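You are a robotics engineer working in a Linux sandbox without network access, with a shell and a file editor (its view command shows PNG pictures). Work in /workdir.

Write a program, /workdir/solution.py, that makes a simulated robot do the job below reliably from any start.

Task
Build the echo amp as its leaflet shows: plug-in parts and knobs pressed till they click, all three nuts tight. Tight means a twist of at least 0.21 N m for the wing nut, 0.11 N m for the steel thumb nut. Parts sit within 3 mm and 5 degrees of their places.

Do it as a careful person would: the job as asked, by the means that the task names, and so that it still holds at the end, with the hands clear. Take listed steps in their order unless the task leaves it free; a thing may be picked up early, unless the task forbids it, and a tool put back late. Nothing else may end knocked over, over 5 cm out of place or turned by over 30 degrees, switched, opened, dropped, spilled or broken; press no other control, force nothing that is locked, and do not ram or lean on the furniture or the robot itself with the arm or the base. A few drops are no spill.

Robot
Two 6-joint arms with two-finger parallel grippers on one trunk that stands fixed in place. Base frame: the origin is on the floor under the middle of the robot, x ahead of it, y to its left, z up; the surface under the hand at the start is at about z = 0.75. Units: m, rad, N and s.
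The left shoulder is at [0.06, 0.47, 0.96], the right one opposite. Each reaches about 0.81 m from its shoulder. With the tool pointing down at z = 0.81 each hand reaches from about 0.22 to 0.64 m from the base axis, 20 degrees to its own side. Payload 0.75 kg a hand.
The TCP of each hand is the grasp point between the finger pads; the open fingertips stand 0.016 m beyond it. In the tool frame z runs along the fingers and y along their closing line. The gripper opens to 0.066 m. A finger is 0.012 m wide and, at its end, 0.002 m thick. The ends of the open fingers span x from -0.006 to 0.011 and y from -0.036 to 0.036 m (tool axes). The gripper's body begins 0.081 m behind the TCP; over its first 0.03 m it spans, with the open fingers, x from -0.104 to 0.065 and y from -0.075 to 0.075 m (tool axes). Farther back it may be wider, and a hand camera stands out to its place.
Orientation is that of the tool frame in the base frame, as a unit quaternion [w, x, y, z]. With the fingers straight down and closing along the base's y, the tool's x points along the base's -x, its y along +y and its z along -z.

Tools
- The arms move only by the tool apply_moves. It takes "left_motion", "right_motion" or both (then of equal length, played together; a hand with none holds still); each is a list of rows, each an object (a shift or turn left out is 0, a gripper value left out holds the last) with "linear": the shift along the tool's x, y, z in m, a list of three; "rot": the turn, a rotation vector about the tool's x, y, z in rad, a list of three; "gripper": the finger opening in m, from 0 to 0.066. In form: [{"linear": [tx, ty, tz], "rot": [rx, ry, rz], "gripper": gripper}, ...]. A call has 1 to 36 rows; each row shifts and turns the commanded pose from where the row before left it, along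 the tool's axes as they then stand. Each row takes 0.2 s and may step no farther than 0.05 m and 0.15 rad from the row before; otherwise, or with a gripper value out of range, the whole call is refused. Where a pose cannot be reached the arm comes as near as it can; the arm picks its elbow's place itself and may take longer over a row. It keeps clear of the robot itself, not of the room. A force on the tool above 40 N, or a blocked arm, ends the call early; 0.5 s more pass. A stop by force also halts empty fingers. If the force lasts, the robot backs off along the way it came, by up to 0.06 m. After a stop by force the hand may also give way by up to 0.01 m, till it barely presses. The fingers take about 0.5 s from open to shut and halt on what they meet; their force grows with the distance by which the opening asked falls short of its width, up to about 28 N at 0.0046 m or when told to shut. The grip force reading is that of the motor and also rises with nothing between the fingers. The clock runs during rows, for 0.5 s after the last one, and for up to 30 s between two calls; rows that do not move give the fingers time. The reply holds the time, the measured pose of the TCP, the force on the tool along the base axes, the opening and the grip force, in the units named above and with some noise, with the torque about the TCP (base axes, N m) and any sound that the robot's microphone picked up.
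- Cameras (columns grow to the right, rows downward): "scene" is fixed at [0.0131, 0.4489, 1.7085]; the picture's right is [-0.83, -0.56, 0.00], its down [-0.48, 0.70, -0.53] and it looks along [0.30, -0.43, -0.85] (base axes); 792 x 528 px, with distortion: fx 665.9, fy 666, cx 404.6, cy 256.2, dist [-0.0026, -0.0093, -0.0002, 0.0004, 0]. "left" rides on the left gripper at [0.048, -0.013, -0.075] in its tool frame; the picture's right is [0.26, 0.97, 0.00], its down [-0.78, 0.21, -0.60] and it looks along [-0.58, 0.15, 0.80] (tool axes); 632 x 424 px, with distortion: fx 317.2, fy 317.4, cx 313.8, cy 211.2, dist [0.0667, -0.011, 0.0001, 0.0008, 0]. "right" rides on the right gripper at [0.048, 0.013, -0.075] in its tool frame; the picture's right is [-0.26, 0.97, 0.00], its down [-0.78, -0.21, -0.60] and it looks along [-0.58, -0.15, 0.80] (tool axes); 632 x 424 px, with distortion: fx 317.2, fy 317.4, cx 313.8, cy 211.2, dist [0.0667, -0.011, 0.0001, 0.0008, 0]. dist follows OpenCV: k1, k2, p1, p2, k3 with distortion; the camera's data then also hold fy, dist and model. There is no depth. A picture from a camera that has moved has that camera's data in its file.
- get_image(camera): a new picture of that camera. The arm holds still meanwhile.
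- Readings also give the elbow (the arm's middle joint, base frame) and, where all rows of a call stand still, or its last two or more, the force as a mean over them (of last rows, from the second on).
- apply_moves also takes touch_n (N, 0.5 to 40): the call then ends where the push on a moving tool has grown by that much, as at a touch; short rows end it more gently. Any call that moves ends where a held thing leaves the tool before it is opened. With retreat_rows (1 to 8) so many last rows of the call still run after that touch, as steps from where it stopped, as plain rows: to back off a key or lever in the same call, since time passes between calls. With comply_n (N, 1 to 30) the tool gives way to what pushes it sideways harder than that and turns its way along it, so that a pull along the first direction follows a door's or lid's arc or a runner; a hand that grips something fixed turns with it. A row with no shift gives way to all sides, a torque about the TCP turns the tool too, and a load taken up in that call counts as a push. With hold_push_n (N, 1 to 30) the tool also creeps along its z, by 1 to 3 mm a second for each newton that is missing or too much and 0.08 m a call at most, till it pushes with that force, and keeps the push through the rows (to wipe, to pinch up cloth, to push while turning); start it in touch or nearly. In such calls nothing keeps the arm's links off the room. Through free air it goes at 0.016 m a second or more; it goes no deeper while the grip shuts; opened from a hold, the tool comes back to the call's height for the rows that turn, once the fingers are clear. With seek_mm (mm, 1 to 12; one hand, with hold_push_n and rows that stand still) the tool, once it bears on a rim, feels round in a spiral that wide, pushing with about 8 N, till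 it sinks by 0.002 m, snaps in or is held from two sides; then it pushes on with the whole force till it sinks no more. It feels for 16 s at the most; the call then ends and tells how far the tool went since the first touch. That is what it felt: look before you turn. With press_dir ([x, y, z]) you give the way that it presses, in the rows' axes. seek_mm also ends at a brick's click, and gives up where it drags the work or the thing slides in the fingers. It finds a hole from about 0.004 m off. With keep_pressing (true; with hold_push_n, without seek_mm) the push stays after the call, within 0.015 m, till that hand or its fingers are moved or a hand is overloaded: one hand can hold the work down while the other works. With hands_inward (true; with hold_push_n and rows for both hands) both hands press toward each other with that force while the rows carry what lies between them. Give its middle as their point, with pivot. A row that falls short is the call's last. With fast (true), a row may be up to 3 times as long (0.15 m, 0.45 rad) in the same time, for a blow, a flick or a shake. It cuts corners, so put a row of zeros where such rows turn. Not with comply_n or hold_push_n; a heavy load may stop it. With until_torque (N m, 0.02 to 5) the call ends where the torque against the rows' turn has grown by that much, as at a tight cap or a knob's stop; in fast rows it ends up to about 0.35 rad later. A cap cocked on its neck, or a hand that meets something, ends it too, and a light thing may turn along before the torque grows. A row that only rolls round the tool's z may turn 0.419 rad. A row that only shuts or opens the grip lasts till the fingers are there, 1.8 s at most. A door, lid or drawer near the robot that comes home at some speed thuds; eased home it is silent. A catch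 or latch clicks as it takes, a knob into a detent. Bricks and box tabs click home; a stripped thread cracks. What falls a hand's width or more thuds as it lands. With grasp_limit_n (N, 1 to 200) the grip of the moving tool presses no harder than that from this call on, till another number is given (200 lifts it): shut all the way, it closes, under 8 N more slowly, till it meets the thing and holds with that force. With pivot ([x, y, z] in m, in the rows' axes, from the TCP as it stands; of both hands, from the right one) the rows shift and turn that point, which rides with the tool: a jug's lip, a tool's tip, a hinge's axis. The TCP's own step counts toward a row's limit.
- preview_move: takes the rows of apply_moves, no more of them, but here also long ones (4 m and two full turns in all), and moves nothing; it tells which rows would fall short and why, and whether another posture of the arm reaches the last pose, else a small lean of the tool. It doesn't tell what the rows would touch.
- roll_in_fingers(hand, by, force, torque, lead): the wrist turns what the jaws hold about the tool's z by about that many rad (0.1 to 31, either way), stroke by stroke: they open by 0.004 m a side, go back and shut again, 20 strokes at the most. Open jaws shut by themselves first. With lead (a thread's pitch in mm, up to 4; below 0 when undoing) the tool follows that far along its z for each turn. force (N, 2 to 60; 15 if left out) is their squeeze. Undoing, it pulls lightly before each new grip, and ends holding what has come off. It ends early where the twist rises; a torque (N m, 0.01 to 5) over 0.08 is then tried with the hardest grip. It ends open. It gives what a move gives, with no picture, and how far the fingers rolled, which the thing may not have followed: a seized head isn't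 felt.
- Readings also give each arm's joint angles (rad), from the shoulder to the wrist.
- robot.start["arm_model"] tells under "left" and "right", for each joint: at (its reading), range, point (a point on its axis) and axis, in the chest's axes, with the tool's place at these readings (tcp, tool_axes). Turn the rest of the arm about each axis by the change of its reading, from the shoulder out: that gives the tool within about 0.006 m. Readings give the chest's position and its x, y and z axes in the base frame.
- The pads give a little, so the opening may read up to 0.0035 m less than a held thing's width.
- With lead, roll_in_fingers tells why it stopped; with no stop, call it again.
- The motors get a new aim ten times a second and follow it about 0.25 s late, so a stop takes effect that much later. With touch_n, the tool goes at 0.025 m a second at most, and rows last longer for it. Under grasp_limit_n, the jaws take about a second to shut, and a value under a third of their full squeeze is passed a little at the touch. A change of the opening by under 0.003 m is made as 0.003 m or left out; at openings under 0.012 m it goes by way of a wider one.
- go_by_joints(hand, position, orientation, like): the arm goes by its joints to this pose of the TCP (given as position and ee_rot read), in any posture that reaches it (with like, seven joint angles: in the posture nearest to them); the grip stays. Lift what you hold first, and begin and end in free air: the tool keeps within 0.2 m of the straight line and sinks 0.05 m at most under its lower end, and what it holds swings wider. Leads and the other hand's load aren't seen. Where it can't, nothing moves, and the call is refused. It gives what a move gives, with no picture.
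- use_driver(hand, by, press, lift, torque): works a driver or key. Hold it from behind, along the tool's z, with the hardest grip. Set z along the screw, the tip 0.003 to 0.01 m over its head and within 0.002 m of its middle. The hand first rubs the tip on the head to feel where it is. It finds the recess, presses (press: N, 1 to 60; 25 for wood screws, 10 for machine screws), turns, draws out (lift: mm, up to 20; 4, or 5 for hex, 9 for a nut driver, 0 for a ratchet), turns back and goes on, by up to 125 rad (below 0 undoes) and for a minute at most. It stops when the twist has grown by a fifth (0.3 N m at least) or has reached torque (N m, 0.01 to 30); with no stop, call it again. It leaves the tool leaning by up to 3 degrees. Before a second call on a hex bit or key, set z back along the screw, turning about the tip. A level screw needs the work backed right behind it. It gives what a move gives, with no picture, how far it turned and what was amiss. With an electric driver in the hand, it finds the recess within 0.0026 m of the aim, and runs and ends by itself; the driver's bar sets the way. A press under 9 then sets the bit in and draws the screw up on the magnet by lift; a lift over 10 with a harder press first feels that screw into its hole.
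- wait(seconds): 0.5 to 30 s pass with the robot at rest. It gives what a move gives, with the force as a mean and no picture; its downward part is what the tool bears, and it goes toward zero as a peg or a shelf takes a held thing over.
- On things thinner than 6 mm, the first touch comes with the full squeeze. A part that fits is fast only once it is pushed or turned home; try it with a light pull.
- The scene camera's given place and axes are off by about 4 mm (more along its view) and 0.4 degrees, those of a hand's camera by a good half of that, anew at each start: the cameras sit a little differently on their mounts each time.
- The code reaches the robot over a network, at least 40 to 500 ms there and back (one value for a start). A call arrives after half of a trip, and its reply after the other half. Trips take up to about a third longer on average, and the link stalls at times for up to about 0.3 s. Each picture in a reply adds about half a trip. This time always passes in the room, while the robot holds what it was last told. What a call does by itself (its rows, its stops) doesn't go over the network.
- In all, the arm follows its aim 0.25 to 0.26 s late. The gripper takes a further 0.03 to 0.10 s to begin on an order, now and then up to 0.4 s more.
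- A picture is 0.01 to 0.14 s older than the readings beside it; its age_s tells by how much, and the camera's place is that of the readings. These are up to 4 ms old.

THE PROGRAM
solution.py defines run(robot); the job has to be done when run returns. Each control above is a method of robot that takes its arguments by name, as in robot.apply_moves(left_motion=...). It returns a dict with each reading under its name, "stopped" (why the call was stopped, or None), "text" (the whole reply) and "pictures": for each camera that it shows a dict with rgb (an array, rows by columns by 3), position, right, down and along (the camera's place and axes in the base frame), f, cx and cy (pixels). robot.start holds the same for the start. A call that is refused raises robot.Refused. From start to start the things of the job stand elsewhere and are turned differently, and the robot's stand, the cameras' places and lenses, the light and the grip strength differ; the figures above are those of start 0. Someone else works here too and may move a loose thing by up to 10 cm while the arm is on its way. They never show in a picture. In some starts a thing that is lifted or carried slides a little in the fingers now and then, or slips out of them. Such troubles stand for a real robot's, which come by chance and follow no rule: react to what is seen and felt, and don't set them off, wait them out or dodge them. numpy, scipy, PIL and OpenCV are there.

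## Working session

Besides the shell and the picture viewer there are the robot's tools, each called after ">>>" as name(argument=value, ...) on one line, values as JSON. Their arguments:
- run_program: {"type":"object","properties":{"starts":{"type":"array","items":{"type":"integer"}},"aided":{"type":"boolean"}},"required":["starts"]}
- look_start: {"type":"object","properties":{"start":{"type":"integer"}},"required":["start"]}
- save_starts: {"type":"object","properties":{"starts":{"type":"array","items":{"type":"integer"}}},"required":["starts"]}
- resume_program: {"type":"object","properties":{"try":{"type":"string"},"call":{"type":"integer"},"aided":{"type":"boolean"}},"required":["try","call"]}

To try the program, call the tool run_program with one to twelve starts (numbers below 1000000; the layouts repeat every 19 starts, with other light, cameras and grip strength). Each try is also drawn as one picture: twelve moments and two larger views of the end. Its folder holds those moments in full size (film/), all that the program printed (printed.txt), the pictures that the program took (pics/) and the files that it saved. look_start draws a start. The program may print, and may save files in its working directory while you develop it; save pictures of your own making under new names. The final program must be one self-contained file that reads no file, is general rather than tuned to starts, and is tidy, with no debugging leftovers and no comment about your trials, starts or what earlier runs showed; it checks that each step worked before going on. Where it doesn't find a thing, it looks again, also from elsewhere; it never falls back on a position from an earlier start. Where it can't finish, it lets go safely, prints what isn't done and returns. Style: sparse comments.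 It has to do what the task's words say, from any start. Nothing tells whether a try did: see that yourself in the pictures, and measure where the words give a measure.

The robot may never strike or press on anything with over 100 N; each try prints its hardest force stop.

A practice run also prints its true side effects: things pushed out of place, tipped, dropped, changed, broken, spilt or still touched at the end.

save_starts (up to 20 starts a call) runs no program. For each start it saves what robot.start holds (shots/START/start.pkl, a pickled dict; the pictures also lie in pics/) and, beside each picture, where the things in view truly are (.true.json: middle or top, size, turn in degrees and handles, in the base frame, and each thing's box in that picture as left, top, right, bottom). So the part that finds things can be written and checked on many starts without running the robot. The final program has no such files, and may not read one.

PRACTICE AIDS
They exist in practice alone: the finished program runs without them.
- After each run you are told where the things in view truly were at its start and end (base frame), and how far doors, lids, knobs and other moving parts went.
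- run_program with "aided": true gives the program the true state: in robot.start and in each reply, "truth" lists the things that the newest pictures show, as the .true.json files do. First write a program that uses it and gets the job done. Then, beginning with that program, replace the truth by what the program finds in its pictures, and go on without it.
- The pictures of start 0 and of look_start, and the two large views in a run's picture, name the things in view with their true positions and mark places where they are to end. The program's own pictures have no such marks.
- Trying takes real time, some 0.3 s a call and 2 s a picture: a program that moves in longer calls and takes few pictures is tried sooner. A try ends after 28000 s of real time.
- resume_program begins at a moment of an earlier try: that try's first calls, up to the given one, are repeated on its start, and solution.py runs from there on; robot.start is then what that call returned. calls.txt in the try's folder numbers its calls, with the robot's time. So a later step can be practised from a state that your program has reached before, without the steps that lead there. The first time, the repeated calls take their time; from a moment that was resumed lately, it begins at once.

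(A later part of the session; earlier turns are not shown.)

>>> run_program(starts=[288,307,292,301,282,289,294,295,296,297,298,299], aided=true)

```text
start 288: the program ran to its end; ended at 2123 s after 1612 calls; force stops 0; side effects: none; picture: runs/075_start288/film.png
truly, at the start (base frame, m): amplifier chassis middle [0.527, 0.0, 0.786], turned -90.0 degrees; ring transformer middle [0.377, 0.013, 0.763], turned -146.0 degrees; clamp disc middle [0.354, 0.256, 0.754], turned 36.0 degrees; main board middle [0.563, -0.178, 0.764], turned -90.0 degrees; tone board middle [0.418, -0.391, 0.772], turned 99.0 degrees; amplifier hood middle [0.524, 0.23, 0.795], turned -90.0 degrees; wing nut middle [0.44, 0.427, 0.757], turned -153.0 degrees; capacitor middle [0.388, -0.098, 0.758], turned -142.0 degrees; capacitor middle [0.475, -0.279, 0.758], turned -126.0 degrees; heat sink middle [0.509, -0.35, 0.757], turned 110.0 degrees; relay middle [0.572, -0.277, 0.758], turned 102.0 degrees; blue player module middle [0.395, -0.185, 0.769], turned -107.0 degrees; red radio module middle [0.382, -0.228, 0.769], turned -107.0 degrees; flat fuse middle [0.681, -0.227, 0.753], turned 171.0 degrees; steel thumb nut middle [0.638, -0.433, 0.755], turned 168.0 degrees; steel thumb nut middle [0.637, -0.254, 0.755], turned 65.0 degrees
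truly, at the end (base frame, m): amplifier chassis middle [0.362, 0.016, 0.786], turned -90.0 degrees; amplifier hood middle [0.363, 0.016, 0.802], turned -90.0 degrees; steel thumb nut middle [0.346, -0.072, 0.816], turned 116.0 degrees; steel thumb nut middle [0.346, 0.104, 0.816], turned 25.0 degrees; amplifier knob middle [0.316, -0.003, 0.821], turned -143.0 degrees; amplifier knob middle [0.316, 0.073, 0.821], turned 75.0 degrees; amplifier knob middle [0.316, 0.035, 0.821], turned 90.0 degrees; amplifier knob middle [0.316, -0.041, 0.821], turned 74.0 degrees; short white lead middle [0.363, -0.535, 0.752]; short white lead middle [0.445, -0.535, 0.752]; wide white plug middle [0.342, -0.622, 0.754], turned -90.0 degrees; narrow white plug middle [0.384, -0.621, 0.753], turned 93.0 degrees; wide white plug middle [0.424, -0.622, 0.754], turned -90.0 degrees; narrow white plug middle [0.466, -0.621, 0.753], turned 93.0 degrees; short white lead middle [0.527, -0.535, 0.752]; wide white plug middle [0.506, -0.622, 0.754], turned -90.0 degrees
#715 v86 s11 the heat sink is not where it was [lose:1657 < check:2014 < take:2019 < lif]
undone 0 wall 28 cpu 195

start 307: the program ran to its end; ended at 2450 s after 1752 calls; force stops 0; side effects: none; picture: runs/075_start307/film.png
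truly, at the start (base frame, m): amplifier chassis middle [0.527, 0.0, 0.786], turned -90.0 degrees; ring transformer middle [0.377, 0.013, 0.763], turned -146.0 degrees; clamp disc middle [0.354, 0.256, 0.754], turned 36.0 degrees; main board middle [0.563, -0.178, 0.764], turned -90.0 degrees; tone board middle [0.418, -0.391, 0.772], turned 99.0 degrees; amplifier hood middle [0.524, 0.23, 0.795], turned -90.0 degrees; wing nut middle [0.44, 0.427, 0.757], turned -153.0 degrees; capacitor middle [0.388, -0.098, 0.758], turned -142.0 degrees; capacitor middle [0.475, -0.279, 0.758], turned -126.0 degrees; heat sink middle [0.509, -0.35, 0.757], turned 110.0 degrees; relay middle [0.572, -0.277, 0.758], turned 102.0 degrees; blue player module middle [0.395, -0.185, 0.769], turned -107.0 degrees; red radio module middle [0.382, -0.228, 0.769], turned -107.0 degrees; flat fuse middle [0.681, -0.227, 0.753], turned 171.0 degrees; steel thumb nut middle [0.638, -0.433, 0.755], turned 168.0 degrees; steel thumb nut middle [0.637, -0.254, 0.755], turned 65.0 degrees
truly, at the end (base frame, m): amplifier chassis middle [0.358, 0.033, 0.786], turned -85.0 degrees; amplifier hood middle [0.357, 0.032, 0.802], turned -85.0 degrees; steel thumb nut middle [0.35, -0.057, 0.816], turned 117.0 degrees; steel thumb nut middle [0.334, 0.119, 0.816], turned 12.0 degrees; amplifier knob middle [0.313, 0.01, 0.821], turned -138.0 degrees; amplifier knob middle [0.306, 0.086, 0.821], turned 81.0 degrees; amplifier knob middle [0.31, 0.048, 0.821], turned 94.0 degrees; amplifier knob middle [0.317, -0.028, 0.821], turned -114.0 degrees; short white lead middle [0.363, -0.535, 0.752]; short white lead middle [0.445, -0.535, 0.752]; wide white plug middle [0.342, -0.622, 0.754], turned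 -90.0 degrees; narrow white plug middle [0.384, -0.621, 0.753], turned 93.0 degrees; wide white plug middle [0.424, -0.622, 0.754], turned -90.0 degrees; narrow white plug middle [0.466, -0.621, 0.753], turned 93.0 degrees; short white lead middle [0.527, -0.535, 0.752]; wide white plug middle [0.506, -0.622, 0.754], turned -90.0 degrees
#530 v57 s7 stopped in row 19 (right hand): the held thing left the [call:1052 < follow:1070 < steer:1952 < t]
undone 0 wall 29 cpu 180

start 292: the program ran to its end; ended at 2061 s after 1682 calls; force stops 0; side effects: none; picture: runs/075_start292/film.png
truly, at the start (base frame, m): amplifier chassis middle [0.518, 0.074, 0.786], turned -97.0 degrees; ring transformer middle [0.369, 0.096, 0.763], turned 37.0 degrees; clamp disc middle [0.351, 0.293, 0.754], turned -75.0 degrees; main board middle [0.547, -0.133, 0.764], turned -84.0 degrees; tone board middle [0.403, -0.304, 0.775], turned -64.0 degrees; amplifier hood middle [0.499, 0.351, 0.795], turned -105.0 degrees; wing nut middle [0.366, 0.515, 0.757], turned -127.0 degrees; capacitor middle [0.553, -0.286, 0.758], turned 56.0 degrees; heat sink middle [0.666, -0.349, 0.757], turned -10.0 degrees; relay middle [0.608, -0.36, 0.758], turned 32.0 degrees; blue player module middle [0.393, -0.135, 0.769], turned -86.0 degrees; red radio module middle [0.396, -0.18, 0.769], turned -86.0 degrees; flat fuse middle [0.695, -0.258, 0.753], turned 141.0 degrees; steel thumb nut middle [0.446, -0.094, 0.755], turned 135.0 degrees; steel thumb nut middle [0.664, -0.196, 0.755], turned -121.0 degrees; amplifier knob middle [0.656, 0.469, 0.758], turned 90.0 degrees
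truly, at the end (base frame, m): amplifier chassis middle [0.366, 0.017, 0.786], turned -93.0 degrees; amplifier hood middle [0.365, 0.016, 0.802], turned -93.0 degrees; steel thumb nut middle [0.346, -0.07, 0.816], turned -25.0 degrees; steel thumb nut middle [0.354, 0.106, 0.816], turned 6.0 degrees; amplifier knob middle [0.318, 0.001, 0.821], turned -62.0 degrees; amplifier knob middle [0.32, 0.038, 0.821], turned 21.0 degrees; amplifier knob middle [0.317, -0.037, 0.821], turned -163.0 degrees; amplifier knob middle [0.322, 0.076, 0.821], turned -85.0 degrees; short white lead middle [0.363, -0.485, 0.752]; wide white plug middle [0.342, -0.571, 0.754], turned -90.0 degrees; narrow white plug middle [0.384, -0.571, 0.753], turned 93.0 degrees; short white lead middle [0.445, -0.485, 0.752]; wide white plug middle [0.424, -0.571, 0.754], turned -90.0 degrees; narrow white plug middle [0.466, -0.571, 0.753], turned 93.0 degrees; wide white plug middle [0.506, -0.571, 0.754], turned -90.0 degrees; short white lead middle [0.527, -0.485, 0.752]

undone 0 wall 26 cpu 145

start 301: the program ran to its end; ended at 2455 s after 1779 calls; force stops 0; side effects: none; picture: runs/075_start301/film.png
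truly, at the start (base frame, m): amplifier chassis middle [0.439, -0.086, 0.786], turned 91.0 degrees; ring transformer middle [0.313, -0.043, 0.763], turned -111.0 degrees; clamp disc middle [0.317, 0.175, 0.754], turned -107.0 degrees; main board middle [0.516, -0.28, 0.764], turned -80.0 degrees; tone board middle [0.349, -0.402, 0.777], turned -89.0 degrees; amplifier hood middle [0.465, 0.14, 0.795], turned -86.0 degrees; wing nut middle [0.623, 0.191, 0.757], turned -170.0 degrees; capacitor middle [0.278, -0.155, 0.758], turned -46.0 degrees; capacitor middle [0.285, -0.36, 0.758], turned -61.0 degrees; heat sink middle [0.422, -0.425, 0.757], turned 12.0 degrees; relay middle [0.56, -0.393, 0.758], turned 52.0 degrees; blue player module middle [0.363, -0.257, 0.769], turned -102.0 degrees; red radio module middle [0.353, -0.301, 0.769], turned -102.0 degrees; flat fuse middle [0.608, -0.304, 0.753], turned 13.0 degrees; steel thumb nut middle [0.363, -0.57, 0.755], turned -10.0 degrees; steel thumb nut middle [0.513, -0.515, 0.755], turned -55.0 degrees
truly, at the end (base frame, m): amplifier chassis middle [0.318, 0.012, 0.786], turned 89.0 degrees; amplifier hood middle [0.319, 0.011, 0.802], turned 89.0 degrees; steel thumb nut middle [0.332, -0.077, 0.816], turned -169.0 degrees; steel thumb nut middle [0.336, 0.099, 0.816], turned 10.0 degrees; amplifier knob middle [0.364, -0.008, 0.821], turned -157.0 degrees; amplifier knob middle [0.365, 0.068, 0.821], turned 120.0 degrees; amplifier knob middle [0.363, -0.046, 0.821], turned 59.0 degrees; amplifier knob middle [0.364, 0.03, 0.821], turned -124.0 degrees; short white lead middle [0.313, -0.635, 0.752]; short white lead middle [0.395, -0.635, 0.752]; module holder middle [0.35, -0.304, 0.754], turned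 -102.0 degrees; narrow board rest middle [0.433, -0.298, 0.755], turned -90.0 degrees; short white lead middle [0.477, -0.635, 0.752]; narrow white plug middle [0.334, -0.721, 0.753], turned 93.0 degrees; wide white plug middle [0.292, -0.721, 0.754], turned -90.0 degrees; wide white plug middle [0.374, -0.721, 0.754], turned -90.0 degrees
#417 v45 s4 the amp is not where it was [screw:2425 < fill:2532 < work:2562]
undone 0 wall 29 cpu 168

start 282: the program ran to its end; ended at 3115 s after 1945 calls; force stops 0; side effects: none; picture: runs/075_start282/film.png
truly, at the start (base frame, m): amplifier chassis middle [0.439, -0.086, 0.786], turned 91.0 degrees; ring transformer middle [0.313, -0.043, 0.763], turned -111.0 degrees; clamp disc middle [0.317, 0.175, 0.754], turned -107.0 degrees; main board middle [0.516, -0.28, 0.764], turned -80.0 degrees; tone board middle [0.349, -0.402, 0.777], turned -89.0 degrees; amplifier hood middle [0.465, 0.14, 0.795], turned -86.0 degrees; wing nut middle [0.623, 0.191, 0.757], turned -170.0 degrees; capacitor middle [0.278, -0.155, 0.758], turned -46.0 degrees; capacitor middle [0.285, -0.36, 0.758], turned -61.0 degrees; heat sink middle [0.422, -0.425, 0.757], turned 12.0 degrees; relay middle [0.56, -0.393, 0.758], turned 52.0 degrees; blue player module middle [0.363, -0.257, 0.769], turned -102.0 degrees; red radio module middle [0.353, -0.301, 0.769], turned -102.0 degrees; flat fuse middle [0.608, -0.304, 0.753], turned 13.0 degrees; steel thumb nut middle [0.363, -0.57, 0.755], turned -10.0 degrees; steel thumb nut middle [0.513, -0.515, 0.755], turned -55.0 degrees
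truly, at the end (base frame, m): amplifier chassis middle [0.317, 0.019, 0.786], turned 85.0 degrees; amplifier hood middle [0.317, 0.02, 0.802], turned 85.0 degrees; steel thumb nut middle [0.324, -0.07, 0.816], turned -177.0 degrees; steel thumb nut middle [0.341, 0.105, 0.816], turned 164.0 degrees; amplifier knob middle [0.367, 0.072, 0.821], turned -146.0 degrees; amplifier knob middle [0.357, -0.041, 0.821], turned -136.0 degrees; amplifier knob middle [0.364, 0.034, 0.821], turned 50.0 degrees; amplifier knob middle [0.36, -0.003, 0.821], turned -157.0 degrees; short white lead middle [0.313, -0.635, 0.752]; short white lead middle [0.395, -0.635, 0.752]; module holder middle [0.351, -0.302, 0.754], turned -102.0 degrees; narrow board rest middle [0.433, -0.298, 0.755], turned -90.0 degrees; short white lead middle [0.477, -0.635, 0.752]; narrow white plug middle [0.334, -0.721, 0.753], turned 93.0 degrees; wide white plug middle [0.292, -0.721, 0.754], turned -90.0 degrees; wide white plug middle [0.374, -0.721, 0.754], turned -90.0 degrees
#182 v16 s0 the ring transformer is not in the fingers as it was [check_grip:2042 < lift:2250 < clear_away]
undone 0 wall 33 cpu 199

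start 289: the program ran to its end; ended at 2307 s after 1574 calls; force stops 0; side effects: none; picture: runs/075_start289/film.png
truly, at the start (base frame, m): amplifier chassis middle [0.442, -0.03, 0.786], turned -88.0 degrees; ring transformer middle [0.339, 0.162, 0.763], turned -15.0 degrees; clamp disc middle [0.31, 0.283, 0.754], turned 98.0 degrees; main board middle [0.524, -0.254, 0.764], turned -86.0 degrees; tone board middle [0.591, -0.453, 0.772], turned 98.0 degrees; amplifier hood middle [0.459, 0.225, 0.795], turned -91.0 degrees; wing nut middle [0.584, 0.219, 0.757], turned 106.0 degrees; capacitor middle [0.323, -0.131, 0.758], turned 48.0 degrees; capacitor middle [0.598, -0.287, 0.758], turned 45.0 degrees; heat sink middle [0.437, -0.39, 0.757], turned -167.0 degrees; relay middle [0.329, -0.223, 0.758], turned 87.0 degrees; blue player module middle [0.388, -0.224, 0.769], turned -92.0 degrees; red radio module middle [0.386, -0.269, 0.769], turned -92.0 degrees; flat fuse middle [0.319, -0.36, 0.753], turned -77.0 degrees; steel thumb nut middle [0.54, -0.111, 0.755], turned -130.0 degrees; steel thumb nut middle [0.549, -0.488, 0.755], turned 160.0 degrees
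truly, at the end (base frame, m): amplifier chassis middle [0.33, 0.012, 0.786], turned -83.0 degrees; amplifier hood middle [0.33, 0.011, 0.802], turned -83.0 degrees; steel thumb nut middle [0.303, 0.097, 0.816], turned -165.0 degrees; steel thumb nut middle [0.326, -0.077, 0.816], turned 11.0 degrees; amplifier knob middle [0.282, 0.025, 0.821], turned -32.0 degrees; amplifier knob middle [0.292, -0.051, 0.821], turned -171.0 degrees; amplifier knob middle [0.287, -0.013, 0.821], turned -86.0 degrees; amplifier knob middle [0.277, 0.062, 0.821], turned 15.0 degrees; short white lead middle [0.313, -0.585, 0.752]; short white lead middle [0.395, -0.585, 0.752]; short white lead middle [0.477, -0.585, 0.752]; narrow white plug middle [0.334, -0.671, 0.753], turned 93.0 degrees; wide white plug middle [0.292, -0.672, 0.754], turned -90.0 degrees; wide white plug middle [0.374, -0.672, 0.754], turned -90.0 degrees; narrow white plug middle [0.416, -0.671, 0.753], turned 93.0 degrees; module holder middle [0.383, -0.271, 0.754], turned -92.0 degrees

undone 0 wall 28 cpu 162

start 294: the program ran to its end; ended at 2325 s after 1783 calls; force stops 0; side effects: none; picture: runs/075_start294/film.png
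truly, at the start (base frame, m): amplifier chassis middle [0.478, 0.045, 0.786], turned -87.0 degrees; ring transformer middle [0.336, 0.19, 0.763], turned -171.0 degrees; clamp disc middle [0.312, 0.301, 0.754], turned -58.0 degrees; main board middle [0.532, -0.214, 0.764], turned -89.0 degrees; tone board middle [0.432, -0.158, 0.783], turned 87.0 degrees; amplifier hood middle [0.478, 0.319, 0.795], turned -86.0 degrees; wing nut middle [0.361, 0.078, 0.757], turned 25.0 degrees; capacitor middle [0.278, -0.278, 0.758], turned 40.0 degrees; capacitor middle [0.383, -0.327, 0.758], turned -173.0 degrees; heat sink middle [0.472, -0.312, 0.757], turned -172.0 degrees; relay middle [0.641, -0.319, 0.758], turned -98.0 degrees; blue player module middle [0.367, -0.081, 0.769], turned -89.0 degrees; red radio module middle [0.368, -0.126, 0.769], turned -89.0 degrees; flat fuse middle [0.315, -0.218, 0.753], turned 115.0 degrees; steel thumb nut middle [0.477, -0.229, 0.755], turned 175.0 degrees; steel thumb nut middle [0.463, -0.145, 0.755], turned 84.0 degrees
truly, at the end (base frame, m): amplifier chassis middle [0.327, 0.058, 0.786], turned -85.0 degrees; amplifier hood middle [0.328, 0.058, 0.802], turned -85.0 degrees; steel thumb nut middle [0.318, -0.031, 0.816], turned 19.0 degrees; steel thumb nut middle [0.304, 0.145, 0.816], turned 20.0 degrees; amplifier knob middle [0.277, 0.112, 0.821], turned 111.0 degrees; amplifier knob middle [0.283, 0.036, 0.821], turned 121.0 degrees; amplifier knob middle [0.286, -0.002, 0.821], turned -169.0 degrees; amplifier knob middle [0.28, 0.074, 0.821], turned -32.0 degrees; short white lead middle [0.313, -0.535, 0.752]; short white lead middle [0.395, -0.535, 0.752]; narrow white plug middle [0.334, -0.621, 0.753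], turned 93.0 degrees; wide white plug middle [0.374, -0.622, 0.754], turned -90.0 degrees; short white lead middle [0.477, -0.535, 0.752]; narrow white plug middle [0.416, -0.621, 0.753], turned 93.0 degrees; wide white plug middle [0.456, -0.622, 0.754], turned -90.0 degrees; short black lead middle [0.559, -0.534, 0.752]

undone 0 wall 28 cpu 158

start 295: the program ran to its end; ended at 2446 s after 1936 calls; force stops 0; side effects: none; picture: runs/075_start295/film.png
truly, at the start (base frame, m): amplifier chassis middle [0.447, 0.032, 0.786], turned -80.0 degrees; ring transformer middle [0.311, 0.087, 0.763], turned 99.0 degrees; clamp disc middle [0.59, 0.309, 0.754], turned 168.0 degrees; main board middle [0.501, -0.203, 0.764], turned -92.0 degrees; tone board middle [0.58, -0.314, 0.772], turned -7.0 degrees; amplifier hood middle [0.44, 0.267, 0.795], turned -87.0 degrees; wing nut middle [0.303, 0.178, 0.757], turned -149.0 degrees; capacitor middle [0.543, -0.363, 0.758], turned -84.0 degrees; capacitor middle [0.628, -0.433, 0.758], turned 117.0 degrees; heat sink middle [0.462, -0.331, 0.757], turned 156.0 degrees; relay middle [0.325, -0.398, 0.758], turned 126.0 degrees; blue player module middle [0.357, -0.15, 0.769], turned -76.0 degrees; red radio module middle [0.368, -0.193, 0.769], turned -76.0 degrees; flat fuse middle [0.285, -0.066, 0.753], turned -26.0 degrees; steel thumb nut middle [0.404, -0.341, 0.755], turned 81.0 degrees; steel thumb nut middle [0.273, -0.243, 0.755], turned -88.0 degrees
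truly, at the end (base frame, m): amplifier chassis middle [0.343, 0.019, 0.786], turned -77.0 degrees; amplifier hood middle [0.343, 0.018, 0.802], turned -77.0 degrees; steel thumb nut middle [0.347, -0.071, 0.816], turned -83.0 degrees; steel thumb nut middle [0.308, 0.101, 0.816], turned 99.0 degrees; amplifier knob middle [0.293, 0.027, 0.821], turned -27.0 degrees; amplifier knob middle [0.285, 0.064, 0.821], turned -177.0 degrees; amplifier knob middle [0.302, -0.01, 0.821], turned 116.0 degrees; amplifier knob middle [0.31, -0.047, 0.821], turned -85.0 degrees; short white lead middle [0.313, -0.535, 0.752]; short white lead middle [0.395, -0.535, 0.752]; narrow white plug middle [0.334, -0.621, 0.753], turned 93.0 degrees; wide white plug middle [0.292, -0.622, 0.754], turned -90.0 degrees; wide white plug middle [0.374, -0.622, 0.754], turned -90.0 degrees; short white lead middle [0.477, -0.535, 0.752]; narrow white plug middle [0.416, -0.621, 0.753], turned 93.0 degrees; wide white plug middle [0.456, -0.622, 0.754], turned -90.0 degrees
#522 v57 s7 the fuse did not stay as it was set down [lose:1657 < set_down:2064 < lift:2253 < ]
#670 v69 s7 the fuse is not in the fingers as it was [check_grip:2042 < lift:2250 < fetch:2261]
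undone 0 wall 30 cpu 189

start 296: the program ran to its end; ended at 2666 s after 1643 calls; force stops 0; side effects: none; picture: runs/075_start296/film.png
truly, at the start (base frame, m): amplifier chassis middle [0.466, -0.017, 0.786], turned -84.0 degrees; ring transformer middle [0.306, -0.095, 0.763], turned -137.0 degrees; clamp disc middle [0.594, 0.312, 0.754], turned 58.0 degrees; main board middle [0.497, -0.23, 0.764], turned -99.0 degrees; tone board middle [0.369, -0.499, 0.779], turned -81.0 degrees; amplifier hood middle [0.467, 0.222, 0.795], turned -94.0 degrees; wing nut middle [0.291, 0.156, 0.757], turned 104.0 degrees; capacitor middle [0.316, -0.249, 0.758], turned 11.0 degrees; capacitor middle [0.553, -0.395, 0.758], turned -13.0 degrees; heat sink middle [0.285, -0.189, 0.757], turned -131.0 degrees; relay middle [0.298, -0.337, 0.758], turned 45.0 degrees; blue player module middle [0.377, -0.171, 0.769], turned -89.0 degrees; red radio module middle [0.377, -0.216, 0.769], turned -89.0 degrees; flat fuse middle [0.429, -0.148, 0.753], turned 180.0 degrees; steel thumb nut middle [0.557, -0.313, 0.755], turned -174.0 degrees; steel thumb nut middle [0.348, -0.449, 0.755], turned -140.0 degrees
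truly, at the end (base frame, m): amplifier chassis middle [0.317, 0.002, 0.786], turned -84.0 degrees; amplifier hood middle [0.317, 0.002, 0.802], turned -84.0 degrees; steel thumb nut middle [0.292, 0.088, 0.816], turned 166.0 degrees; steel thumb nut middle [0.31, -0.087, 0.816], turned 66.0 degrees; amplifier knob middle [0.276, -0.059, 0.821], turned 121.0 degrees; amplifier knob middle [0.265, 0.054, 0.821], turned 99.0 degrees; amplifier knob middle [0.269, 0.016, 0.821], turned 50.0 degrees; amplifier knob middle [0.273, -0.021, 0.821], turned -150.0 degrees; short white lead middle [0.313, -0.585, 0.752]; short white lead middle [0.395, -0.585, 0.752]; short white lead middle [0.477, -0.585, 0.752]; narrow white plug middle [0.334, -0.671, 0.753], turned 93.0 degrees; wide white plug middle [0.292, -0.672, 0.754], turned -90.0 degrees; wide white plug middle [0.374, -0.672, 0.754], turned -92.0 degrees; narrow white plug middle [0.416, -0.671, 0.753], turned 93.0 degrees; wide white plug middle [0.456, -0.672, 0.754], turned -90.0 degrees
#1204 v142 s16 no thumb nut is in sight [pick:2517 < fill:2525 < work:2562]
undone 0 wall 31 cpu 170

start 297: the program ran to its end; ended at 2342 s after 1663 calls; force stops 0; side effects: none; picture: runs/075_start297/film.png
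truly, at the start (base frame, m): amplifier chassis middle [0.516, 0.053, 0.786], turned -91.0 degrees; ring transformer middle [0.356, 0.069, 0.763], turned 174.0 degrees; clamp disc middle [0.376, 0.474, 0.754], turned -57.0 degrees; main board middle [0.547, -0.132, 0.764], turned -85.0 degrees; tone board middle [0.665, -0.269, 0.772], turned -2.0 degrees; amplifier hood middle [0.495, 0.331, 0.795], turned -89.0 degrees; wing nut middle [0.612, 0.434, 0.757], turned -24.0 degrees; capacitor middle [0.347, -0.143, 0.758], turned 160.0 degrees; capacitor middle [0.579, -0.32, 0.758], turned -24.0 degrees; heat sink middle [0.663, -0.36, 0.757], turned 155.0 degrees; relay middle [0.325, -0.069, 0.758], turned -118.0 degrees; blue player module middle [0.424, -0.102, 0.769], turned -92.0 degrees; red radio module middle [0.422, -0.146, 0.769], turned -92.0 degrees; flat fuse middle [0.481, -0.229, 0.753], turned 91.0 degrees; steel thumb nut middle [0.557, -0.262, 0.755], turned 127.0 degrees; steel thumb nut middle [0.482, -0.382, 0.755], turned -57.0 degrees
truly, at the end (base frame, m): amplifier chassis middle [0.362, 0.045, 0.786], turned -90.0 degrees; amplifier hood middle [0.362, 0.045, 0.802], turned -90.0 degrees; steel thumb nut middle [0.345, 0.133, 0.816], turned -81.0 degrees; steel thumb nut middle [0.346, -0.043, 0.816], turned 139.0 degrees; amplifier knob middle [0.315, 0.102, 0.821], turned 172.0 degrees; amplifier knob middle [0.316, 0.026, 0.821], turned -156.0 degrees; amplifier knob middle [0.316, -0.012, 0.821], turned 36.0 degrees; amplifier knob middle [0.316, 0.064, 0.821], turned 179.0 degrees; short white lead middle [0.363, -0.485, 0.752]; wide white plug middle [0.342, -0.571, 0.754], turned -90.0 degrees; narrow white plug middle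 [0.384, -0.571, 0.753], turned 93.0 degrees; short white lead middle [0.445, -0.485, 0.752]; wide white plug middle [0.424, -0.571, 0.754], turned -90.0 degrees; narrow white plug middle [0.466, -0.571, 0.753], turned 93.0 degrees; short white lead middle [0.527, -0.485, 0.752]; wide white plug middle [0.506, -0.571, 0.754], turned -90.0 degrees
#1459 v176 s17 the knob is not where it was [lose:1657 < check:2014 < take:2017 < lif]
undone 0 wall 27 cpu 158

start 298: the program ran to its end; ended at 2227 s after 1746 calls; force stops 0; side effects: none; picture: runs/075_start298/film.png
truly, at the start (base frame, m): amplifier chassis middle [0.432, -0.029, 0.786], turned -178.0 degrees; ring transformer middle [0.302, 0.287, 0.763], turned 158.0 degrees; clamp disc middle [0.628, 0.172, 0.754], turned 178.0 degrees; main board middle [0.505, -0.315, 0.764], turned -85.0 degrees; tone board middle [0.433, -0.162, 0.772], turned 156.0 degrees; amplifier hood middle [0.473, 0.177, 0.795], turned -90.0 degrees; wing nut middle [0.291, 0.129, 0.757], turned -148.0 degrees; capacitor middle [0.604, -0.393, 0.758], turned 72.0 degrees; capacitor middle [0.355, -0.443, 0.758], turned 174.0 degrees; heat sink middle [0.545, -0.432, 0.757], turned 9.0 degrees; relay middle [0.291, -0.165, 0.758], turned -107.0 degrees; blue player module middle [0.286, -0.259, 0.769], turned -71.0 degrees; red radio module middle [0.301, -0.302, 0.769], turned -71.0 degrees; flat fuse middle [0.306, -0.4, 0.753], turned 68.0 degrees; steel thumb nut middle [0.469, -0.417, 0.755], turned 81.0 degrees; steel thumb nut middle [0.488, -0.551, 0.755], turned -117.0 degrees
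truly, at the end (base frame, m): amplifier chassis middle [0.363, -0.077, 0.786], turned -177.0 degrees; amplifier hood middle [0.363, -0.076, 0.802], turned -177.0 degrees; steel thumb nut middle [0.45, -0.056, 0.816], turned -92.0 degrees; steel thumb nut middle [0.274, -0.066, 0.816], turned 98.0 degrees; amplifier knob middle [0.341, -0.032, 0.821], turned 176.0 degrees; amplifier knob middle [0.379, -0.03, 0.821], turned 2.0 degrees; amplifier knob middle [0.417, -0.027, 0.821], turned 123.0 degrees; amplifier knob middle [0.303, -0.034, 0.821], turned -148.0 degrees; short white lead middle [0.313, -0.635, 0.752]; short white lead middle [0.395, -0.635, 0.752]; module holder middle [0.298, -0.303, 0.754], turned -71.0 degrees; narrow board rest middle [0.433, -0.298, 0.755], turned -90.0 degrees; short white lead middle [0.477, -0.635, 0.752]; wide board rest middle [0.505, -0.315, 0.755], turned -85.0 degrees; narrow white plug middle [0.334, -0.721, 0.753], turned 93.0 degrees; wide white plug middle [0.292, -0.722, 0.754], turned -90.0 degrees

undone 0 wall 28 cpu 175

start 299: the program ran to its end; ended at 2369 s after 1802 calls; force stops 0; side effects: none; picture: runs/075_start299/film.png
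truly, at the start (base frame, m): amplifier chassis middle [0.418, 0.112, 0.786], turned 174.0 degrees; ring transformer middle [0.398, 0.256, 0.763], turned 147.0 degrees; clamp disc middle [0.379, 0.436, 0.754], turned -127.0 degrees; main board middle [0.573, -0.077, 0.764], turned -85.0 degrees; tone board middle [0.578, -0.334, 0.772], turned 173.0 degrees; amplifier hood middle [0.53, 0.376, 0.795], turned -93.0 degrees; wing nut middle [0.327, 0.318, 0.757], turned 43.0 degrees; capacitor middle [0.495, -0.197, 0.758], turned -7.0 degrees; capacitor middle [0.334, -0.04, 0.758], turned -130.0 degrees; heat sink middle [0.583, -0.2, 0.757], turned 21.0 degrees; relay middle [0.561, 0.103, 0.758], turned -9.0 degrees; blue player module middle [0.418, -0.043, 0.769], turned -87.0 degrees; red radio module middle [0.42, -0.088, 0.769], turned -87.0 degrees; flat fuse middle [0.455, -0.276, 0.753], turned 99.0 degrees; steel thumb nut middle [0.557, 0.05, 0.755], turned 179.0 degrees; steel thumb nut middle [0.443, -0.338, 0.755], turned 119.0 degrees
truly, at the end (base frame, m): amplifier chassis middle [0.412, 0.105, 0.786], turned 175.0 degrees; amplifier hood middle [0.412, 0.105, 0.802], turned 175.0 degrees; steel thumb nut middle [0.325, 0.129, 0.816], turned -164.0 degrees; steel thumb nut middle [0.501, 0.114, 0.816], turned 40.0 degrees; amplifier knob middle [0.435, 0.149, 0.821], turned 54.0 degrees; amplifier knob middle [0.359, 0.156, 0.821], turned -155.0 degrees; amplifier knob middle [0.397, 0.153, 0.821], turned 0.0 degrees; amplifier knob middle [0.473, 0.146, 0.821], turned -3.0 degrees; wide white plug middle [0.342, -0.521, 0.754], turned -90.0 degrees; short white lead middle [0.363, -0.435, 0.752]; narrow white plug middle [0.384, -0.521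, 0.753], turned 93.0 degrees; wide white plug middle [0.424, -0.521, 0.754], turned -90.0 degrees; short white lead middle [0.445, -0.435, 0.752]; narrow white plug middle [0.466, -0.521, 0.753], turned 93.0 degrees; wide white plug middle [0.506, -0.521, 0.754], turned -90.0 degrees; short white lead middle [0.527, -0.435, 0.752]
#1026 v122 s14 the hood does not go down to its seat [insert:2345 < fill:2530 < work:2562]
undone 0 wall 29 cpu 174
```

```bash
cd /workdir; grep -n -B14 -A8 "^FAIL" runs/075_start307/log.txt | cut -c1-220; echo ------; grep -n -B12 -A5 "^FAIL" runs/075_start295/log.txt | cut -c1-220
```

```text
108-  v53 r|chass 0.94/93 0.1 0.0|tone  0.59/32 0.1 0.0|main  0.74/518 0.1 0.1
109-   enter 0 1 [ 0.48 11.05] [0.41 3.99] [0. 0. 0.] [0.8 1.6 3.6]
110-   press 3 [ 3.6  3.3 10.2] -0.3 
111-   seat [0.75 0.03]
112-  v54 r|chass 0.79/231 0.2 0.0|tone  0.84/110 0.1 0.1|main  0.77/544 0.5 0.2
113-   left True [0.51 0.08]
114-SAVED s7_0 call 510 t 684.9
115-===== 7 fuse
116-  v55 r top fuse [-0.25] 0.93
117-PLAN fuse right grip 152 25.37996256892433 tilt 32 at [ 675. -233.  752.] stop (array([ 402., -378.,  752.]), 90) 28.3
118-   tight fuse [-0.2  0.1  0.3]
119-  v56 r|fuse 0.99/75 1.6 0.8
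120-    #530 ap t=737.0 stopped in row 19 (right hand): the held thing left the tool; the commanded pose is now th []
121-
122:FAIL Stopped('stopped in row 19 (right hand): the held thing left the tool; the commanded pose is now the measured one') call:1052 < follow:1070 < steer:1952 < travel:1938 < set_down:2056 < lift:2253 < fetch:2261 < i
123-SAVED f1 call 530 t 737.0
124-Setback: stopped in row 19 (right hand): the held thing left the tool; the commanded pose is now the measured one.
125-|fuse 1.60*SAVED s7_1 call 597 t 834.0
126-===== 7 fuse
127-  v57 r top fuse [-0.24] 0.94
128-PLAN fuse right grip 14 19.0 tilt 0 at [ 379. -401.  752.] stop (array([ 392., -388.,  752.]), 90) 10.8
129-  v58 r|fuse 0.94/63 0.5 1.4
130-  v59 r|fuse 0.91/62 0.2 0.5
------
112-   press 3 [ 5.   8.2 12.1] -0.5 
113-   seat [0.43 1.04]
114-  v53 r|chass 0.89/280 0.6 0.3|tone  0.74/92 0.3 0.1|main  0.85/600 0.5 0.1
115-   left True [0.54 0.03]
116-SAVED s7_0 call 502 t 613.3
117-===== 7 fuse
118-PLAN fuse right grip 23 19.0 tilt 40 at [ 286. -173.  752.] stop (array([ 430., -410.,  750.]), 0) 9.3
119-  v54 r|fuse 0.72/51 3.0 2.0
120-  v55 r|fuse 0.69/52 1.0 0.8
121-   slid 3.4 15.8
122-  v56 r|fuse NO 0.14/17 0.0 0.0
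123-
124:FAIL Failed('the fuse did not stay as it was set down') lose:1657 < set_down:2064 < lift:2253 < fetch:2261 < insert:2330 < fill:2530 < work:2562
125-SAVED f1 call 522 t 650.8
126-Setback: the fuse did not stay as it was set down.
127-|fuse 1.22*SAVED s7_1 call 589 t 740.6
128-===== 7 fuse
129-PLAN fuse right grip 0 19.0 tilt 0 at [ 438. -409.  750.] stop None 0.0
--
146-   left True [2.8  2.25]
147-  v64 r|main  0.79/568 0.2 0.0|chass 0.82/150 0.1 0.0|fuse 0.64/49 2.0 4.3
148-   press 10 [ 6.9  9.6 19.7] -0.3 
149-   press 14 [ 7.5 11.2 26.6] -0.3 
150-   press 18 [11.5 14.5 30.9] -0.4 
151-PLAN fuse right grip 9 19.0 tilt 2 at [382. -50. 789.] stop (array([ 430., -410.,  767.]), 180) 18.6
152-  v65 r|fuse 0.73/47 2.1 1.4
153-  v66 r|fuse 0.74/46 0.3 1.0
154-  v67 r|fuse 0.74/58 4.4 0.8
155-PLAN fuse right grip 36 19.0 tilt 50 at [ 434. -412.  767.] stop (array([ 423., -406.,  752.]), 90) 18.6
156-  v68 r|fuse NO 0.36/20 0.0 0.0
157-
158:FAIL Failed('the fuse is not in the fingers as it was') check_grip:2042 < lift:2250 < fetch:2261 < insert:2330 < fill:2530 < work:2562
159-SAVED f2 call 670 t 820.2
160-Setback: the fuse is not in the fingers as it was.
161-  v69 r|fuse 0.64/59 7.3 0.3
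162-|fuse 1.70* 0.23SAVED s7_2 call 745 t 925.9
163-===== 7 fuse
```

```bash
cd /workdir; grep -n -B16 -A25 "^FAIL" runs/075_start299/log.txt | cut -c1-220; echo ------; grep -n -B12 -A12 "^FAIL" runs/075_start301/log.txt | cut -c1-220; echo -----;  grep -n -B3 -A8 "^FAIL" runs/075_start296/log.txt | cut -c1-420; head -3 runs/075_start296/log.txt | cut -c1-600
```

```text
250-   left True [0.4  0.03]
251-SAVED s14_0 call 973 t 1396.9
252-===== 14 hood
253-PLAN thumb nut left grip 5 14 tilt 24 at [556.  50. 750.] stop (array([340., -50., 750.]), 0) 8.4
254-   tight thumb nut [-1.5  0.7  1.3]
255-  v115 l|thumb 0.94/50 1.1 1.1
256-  v116 l|thumb 0.96/54 0.1 0.7
257-  v117 l|thumb 0.98/64 1.8 0.0
258-PLAN hood left grip 0 9 tilt 0 at [528. 376. 750.] stop None 0.0
259-  v118 l|main  0.74/463 0.5 0.1|chass 0.82/212 0.2 0.1|tone  0.74/289 0.3 0.1
260-  v119 l|hood 0.88/110 1.4 0.3
261-  v120 l|hood 0.84/103 0.1 0.0
262-  v121 l|hood 0.91/116 0.1 0.1
263-   enter 0 2 [ 0.66 18.7 ] [ 1.78 12.25] [0. 0. 0.] [ 3.  -2.8  4.4]
264-   press 3 [ 2.1 -0.9 15.4] -0.3 
265-
266:FAIL Failed('the hood does not go down to its seat') insert:2345 < fill:2530 < work:2562
267-SAVED f1 call 1026 t 1489.0
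268-Setback: the hood does not go down to its seat.
269-  v122 l|hood 0.93/160 3.3 0.1
270-SAVED s14_1 call 1100 t 1586.4
271-===== 14 hood
272-PLAN hood left grip 0 9 tilt 0 at [531. 374. 750.] stop None 0.0
273-  v123 l|main  0.71/465 0.5 0.0|chass 0.87/229 0.2 0.0|tone  0.78/291 0.2 0.0
274-  v124 l|hood 0.91/114 1.4 0.5
275-  v125 l|hood 0.79/97 0.1 0.0
276-  v126 l|hood 0.90/113 0.1 0.1
277-   enter 0 2 [ 0.8  18.66] [ 0.68 11.2 ] [0. 0. 0.] [ 1.8 -1.2  1.4]
278-   press 3 [-0.8  1.4  9.1] -0.5 
279-   seat [1.05 0.24]
280-  v127 l|tone  0.68/30 0.4 0.2|hood 0.99/157 1.1 0.3
281-   left True [0.94 0.15]
282-SAVED s15_1 call 1132 t 1625.5
283-===== 15 thumb nut
284-PLAN thumb nut right grip 0 14 tilt 0 at [ 441. -337.  750.] stop (array([320.,   0., 750.]), 0) 4.4
285-  v128 r|thumb 0.93/67 0.5 0.1
286-  v129 r|thumb 0.97/70 0.0 0.1
287-  v130 r|thumb 0.95/69 2.2 0.0
288-PLAN thumb nut left grip 0 14 tilt 0 at [320.   2. 750.] stop None 0.6
289-  v131 l|thumb 0.93/62 1.1 0.9
290-  v132 l|hood 0.94/117 0.3 0.1|chass NO 1.00/9 0.0 0.0|tone  0.62/30 0.1 0.0|thumb 0.99/66 0.0 0.3
291-  v133 l|hood 0.94/108 0.3 0.0|tone  0.59/24 0.1 0.0|thumb 0.98/63 0.0 0.2
------
77-  v38 l|chass 0.81/352 0.1 0.0|wing  0.87/103 0.1 0.3
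78-  v39 l|chass 0.82/345 0.1 0.0|wing  0.83/90 0.1 0.2
79-   enter 0 1 [ 0.24 13.58] [0.48 6.97] [0. 0. 0.] [-0.1 -2.9  4. ]
80-  v40 l|chass 0.95/263 0.2 0.1|wing  0.79/85 0.3 0.2
81-  v41 l|chass 0.88/544 0.1 0.0|wing  0.87/89 0.4 0.7
82-   stroke 0 [0.1 5. ] 0.1 [-7. -5. -2. -1. -3. -3. -1.] 0.0 T z804.0 y91
83-  v42 l|chass 0.88/548 0.2 0.1|wing  0.79/84 0.2 0.6
84-   stroke 1 [0.1 4.7] 0.1 [ 0. -1. -6. -5. -3. -4.  0.] 0.0 T z803.0 y-87
85-  v43 l|chass 0.89/560 0.7 0.3|wing  0.89/93 0.0 3.0
86-   stroke 2 [0.  4.3] 0.075 [ 3. -2.  3. -3.  1. -3.  0.] 0.0 T z803.0 y94
87-  v44 l|chass NO 0.50/310 0.0 0.0|wing  NO 0.50/53 0.0 0.0
88-
89:FAIL Failed('the amp is not where it was') screw:2425 < fill:2532 < work:2562
90-SAVED f1 call 417 t 598.8
91-Setback: the amp is not where it was.
92-SAVED s4_1 call 484 t 690.1
93-===== 4 wing nut
94-  v45 l|chass 0.92/525 0.2 0.0|wing  0.72/64 0.3 31.1
95-  v46 l|chass 0.92/218 0.6 0.1|wing  0.77/85 0.3 3.3
96-  v47 l|chass 0.91/435 0.1 0.1|wing  0.77/79 0.1 0.4
97-   stroke 0 [0.2 3.3] 0.1 [ 1. -1.  2. -4.  1. -6.  1.] 0.0 T z802.0 y132
98-  v48 l|chass 0.91/475 0.2 0.0|wing  0.75/78 0.1 1.5
99-   stroke 1 [0.  2.8] 0.1 [-4. -0.  1. -1.  0.  2. -3.] 0.0 T z802.0 y-47
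100-  v49 l|chass 0.91/491 0.1 0.0|wing  0.76/73 0.1 3.2
101-   stroke 2 [0.  2.3] 0.093 [-2.  0.  1.  4.  2.  3.  2.] 0.0 T z801.0 y137
-----
300-SAVED s16_0 call 1204 t 1970.8
301-===== 16 thumb nut
302-
303:FAIL Failed('no thumb nut is in sight') pick:2517 < fill:2525 < work:2562
304-SAVED f1 call 1204 t 1970.8
305-Setback: no thumb nut is in sight.
306-|thum 1.23* 0.85 0.75SAVED s16_1 call 1270 t 2086.7
307-===== 16 thumb nut
308-PLAN thumb nut right grip 0 14 tilt 0 at [ 358. -450.  750.] stop None 0.1
309-  v142 r|thumb 0.97/67 0.6 0.3
310-  v143 r|hood 0.86/222 1.2 0.0|chass 0.68/26 0.1 0.0|tone  0.76/28 0.1 0.0|thumb 0.99/69 0.0 0.1
311-  v144 r|hood 0.84/189 0.4 0.0|tone  0.79/23 0.1 0.0|thumb 0.97/65 0.0 0.0
|hood 1.54* 0.34 0.20|main 1.36* 0.22 0.18|tone 1.23* 0.14 0.07|ring 1.30* 0.18 0.12|heat 1.34* 0.96 0.54|clam 1.62* 0.66 0.58|blue 1.15* 0.61 0.48|red  1.16* 0.43 0.29|rela 1.41* 0.76 0.30|capa 1.43* 1.41* 0.83 0.67|fuse 1.47* 0.27 0.21|knob 1.51* 1.50* 1.46* 1.43* 0.73 0.70|wing 1.34* 0.94 0.92|thum 1.39* 0.87 0.86 0.68|thum 0.87 0.86 0.68|thum 0.88 0.76 0.67|thum 0.88 0.76 0.67
SAVED s1_0 call 120 t 242.2
   berth [-140.   10.    0.] 8.0 ['ring transformer']
```

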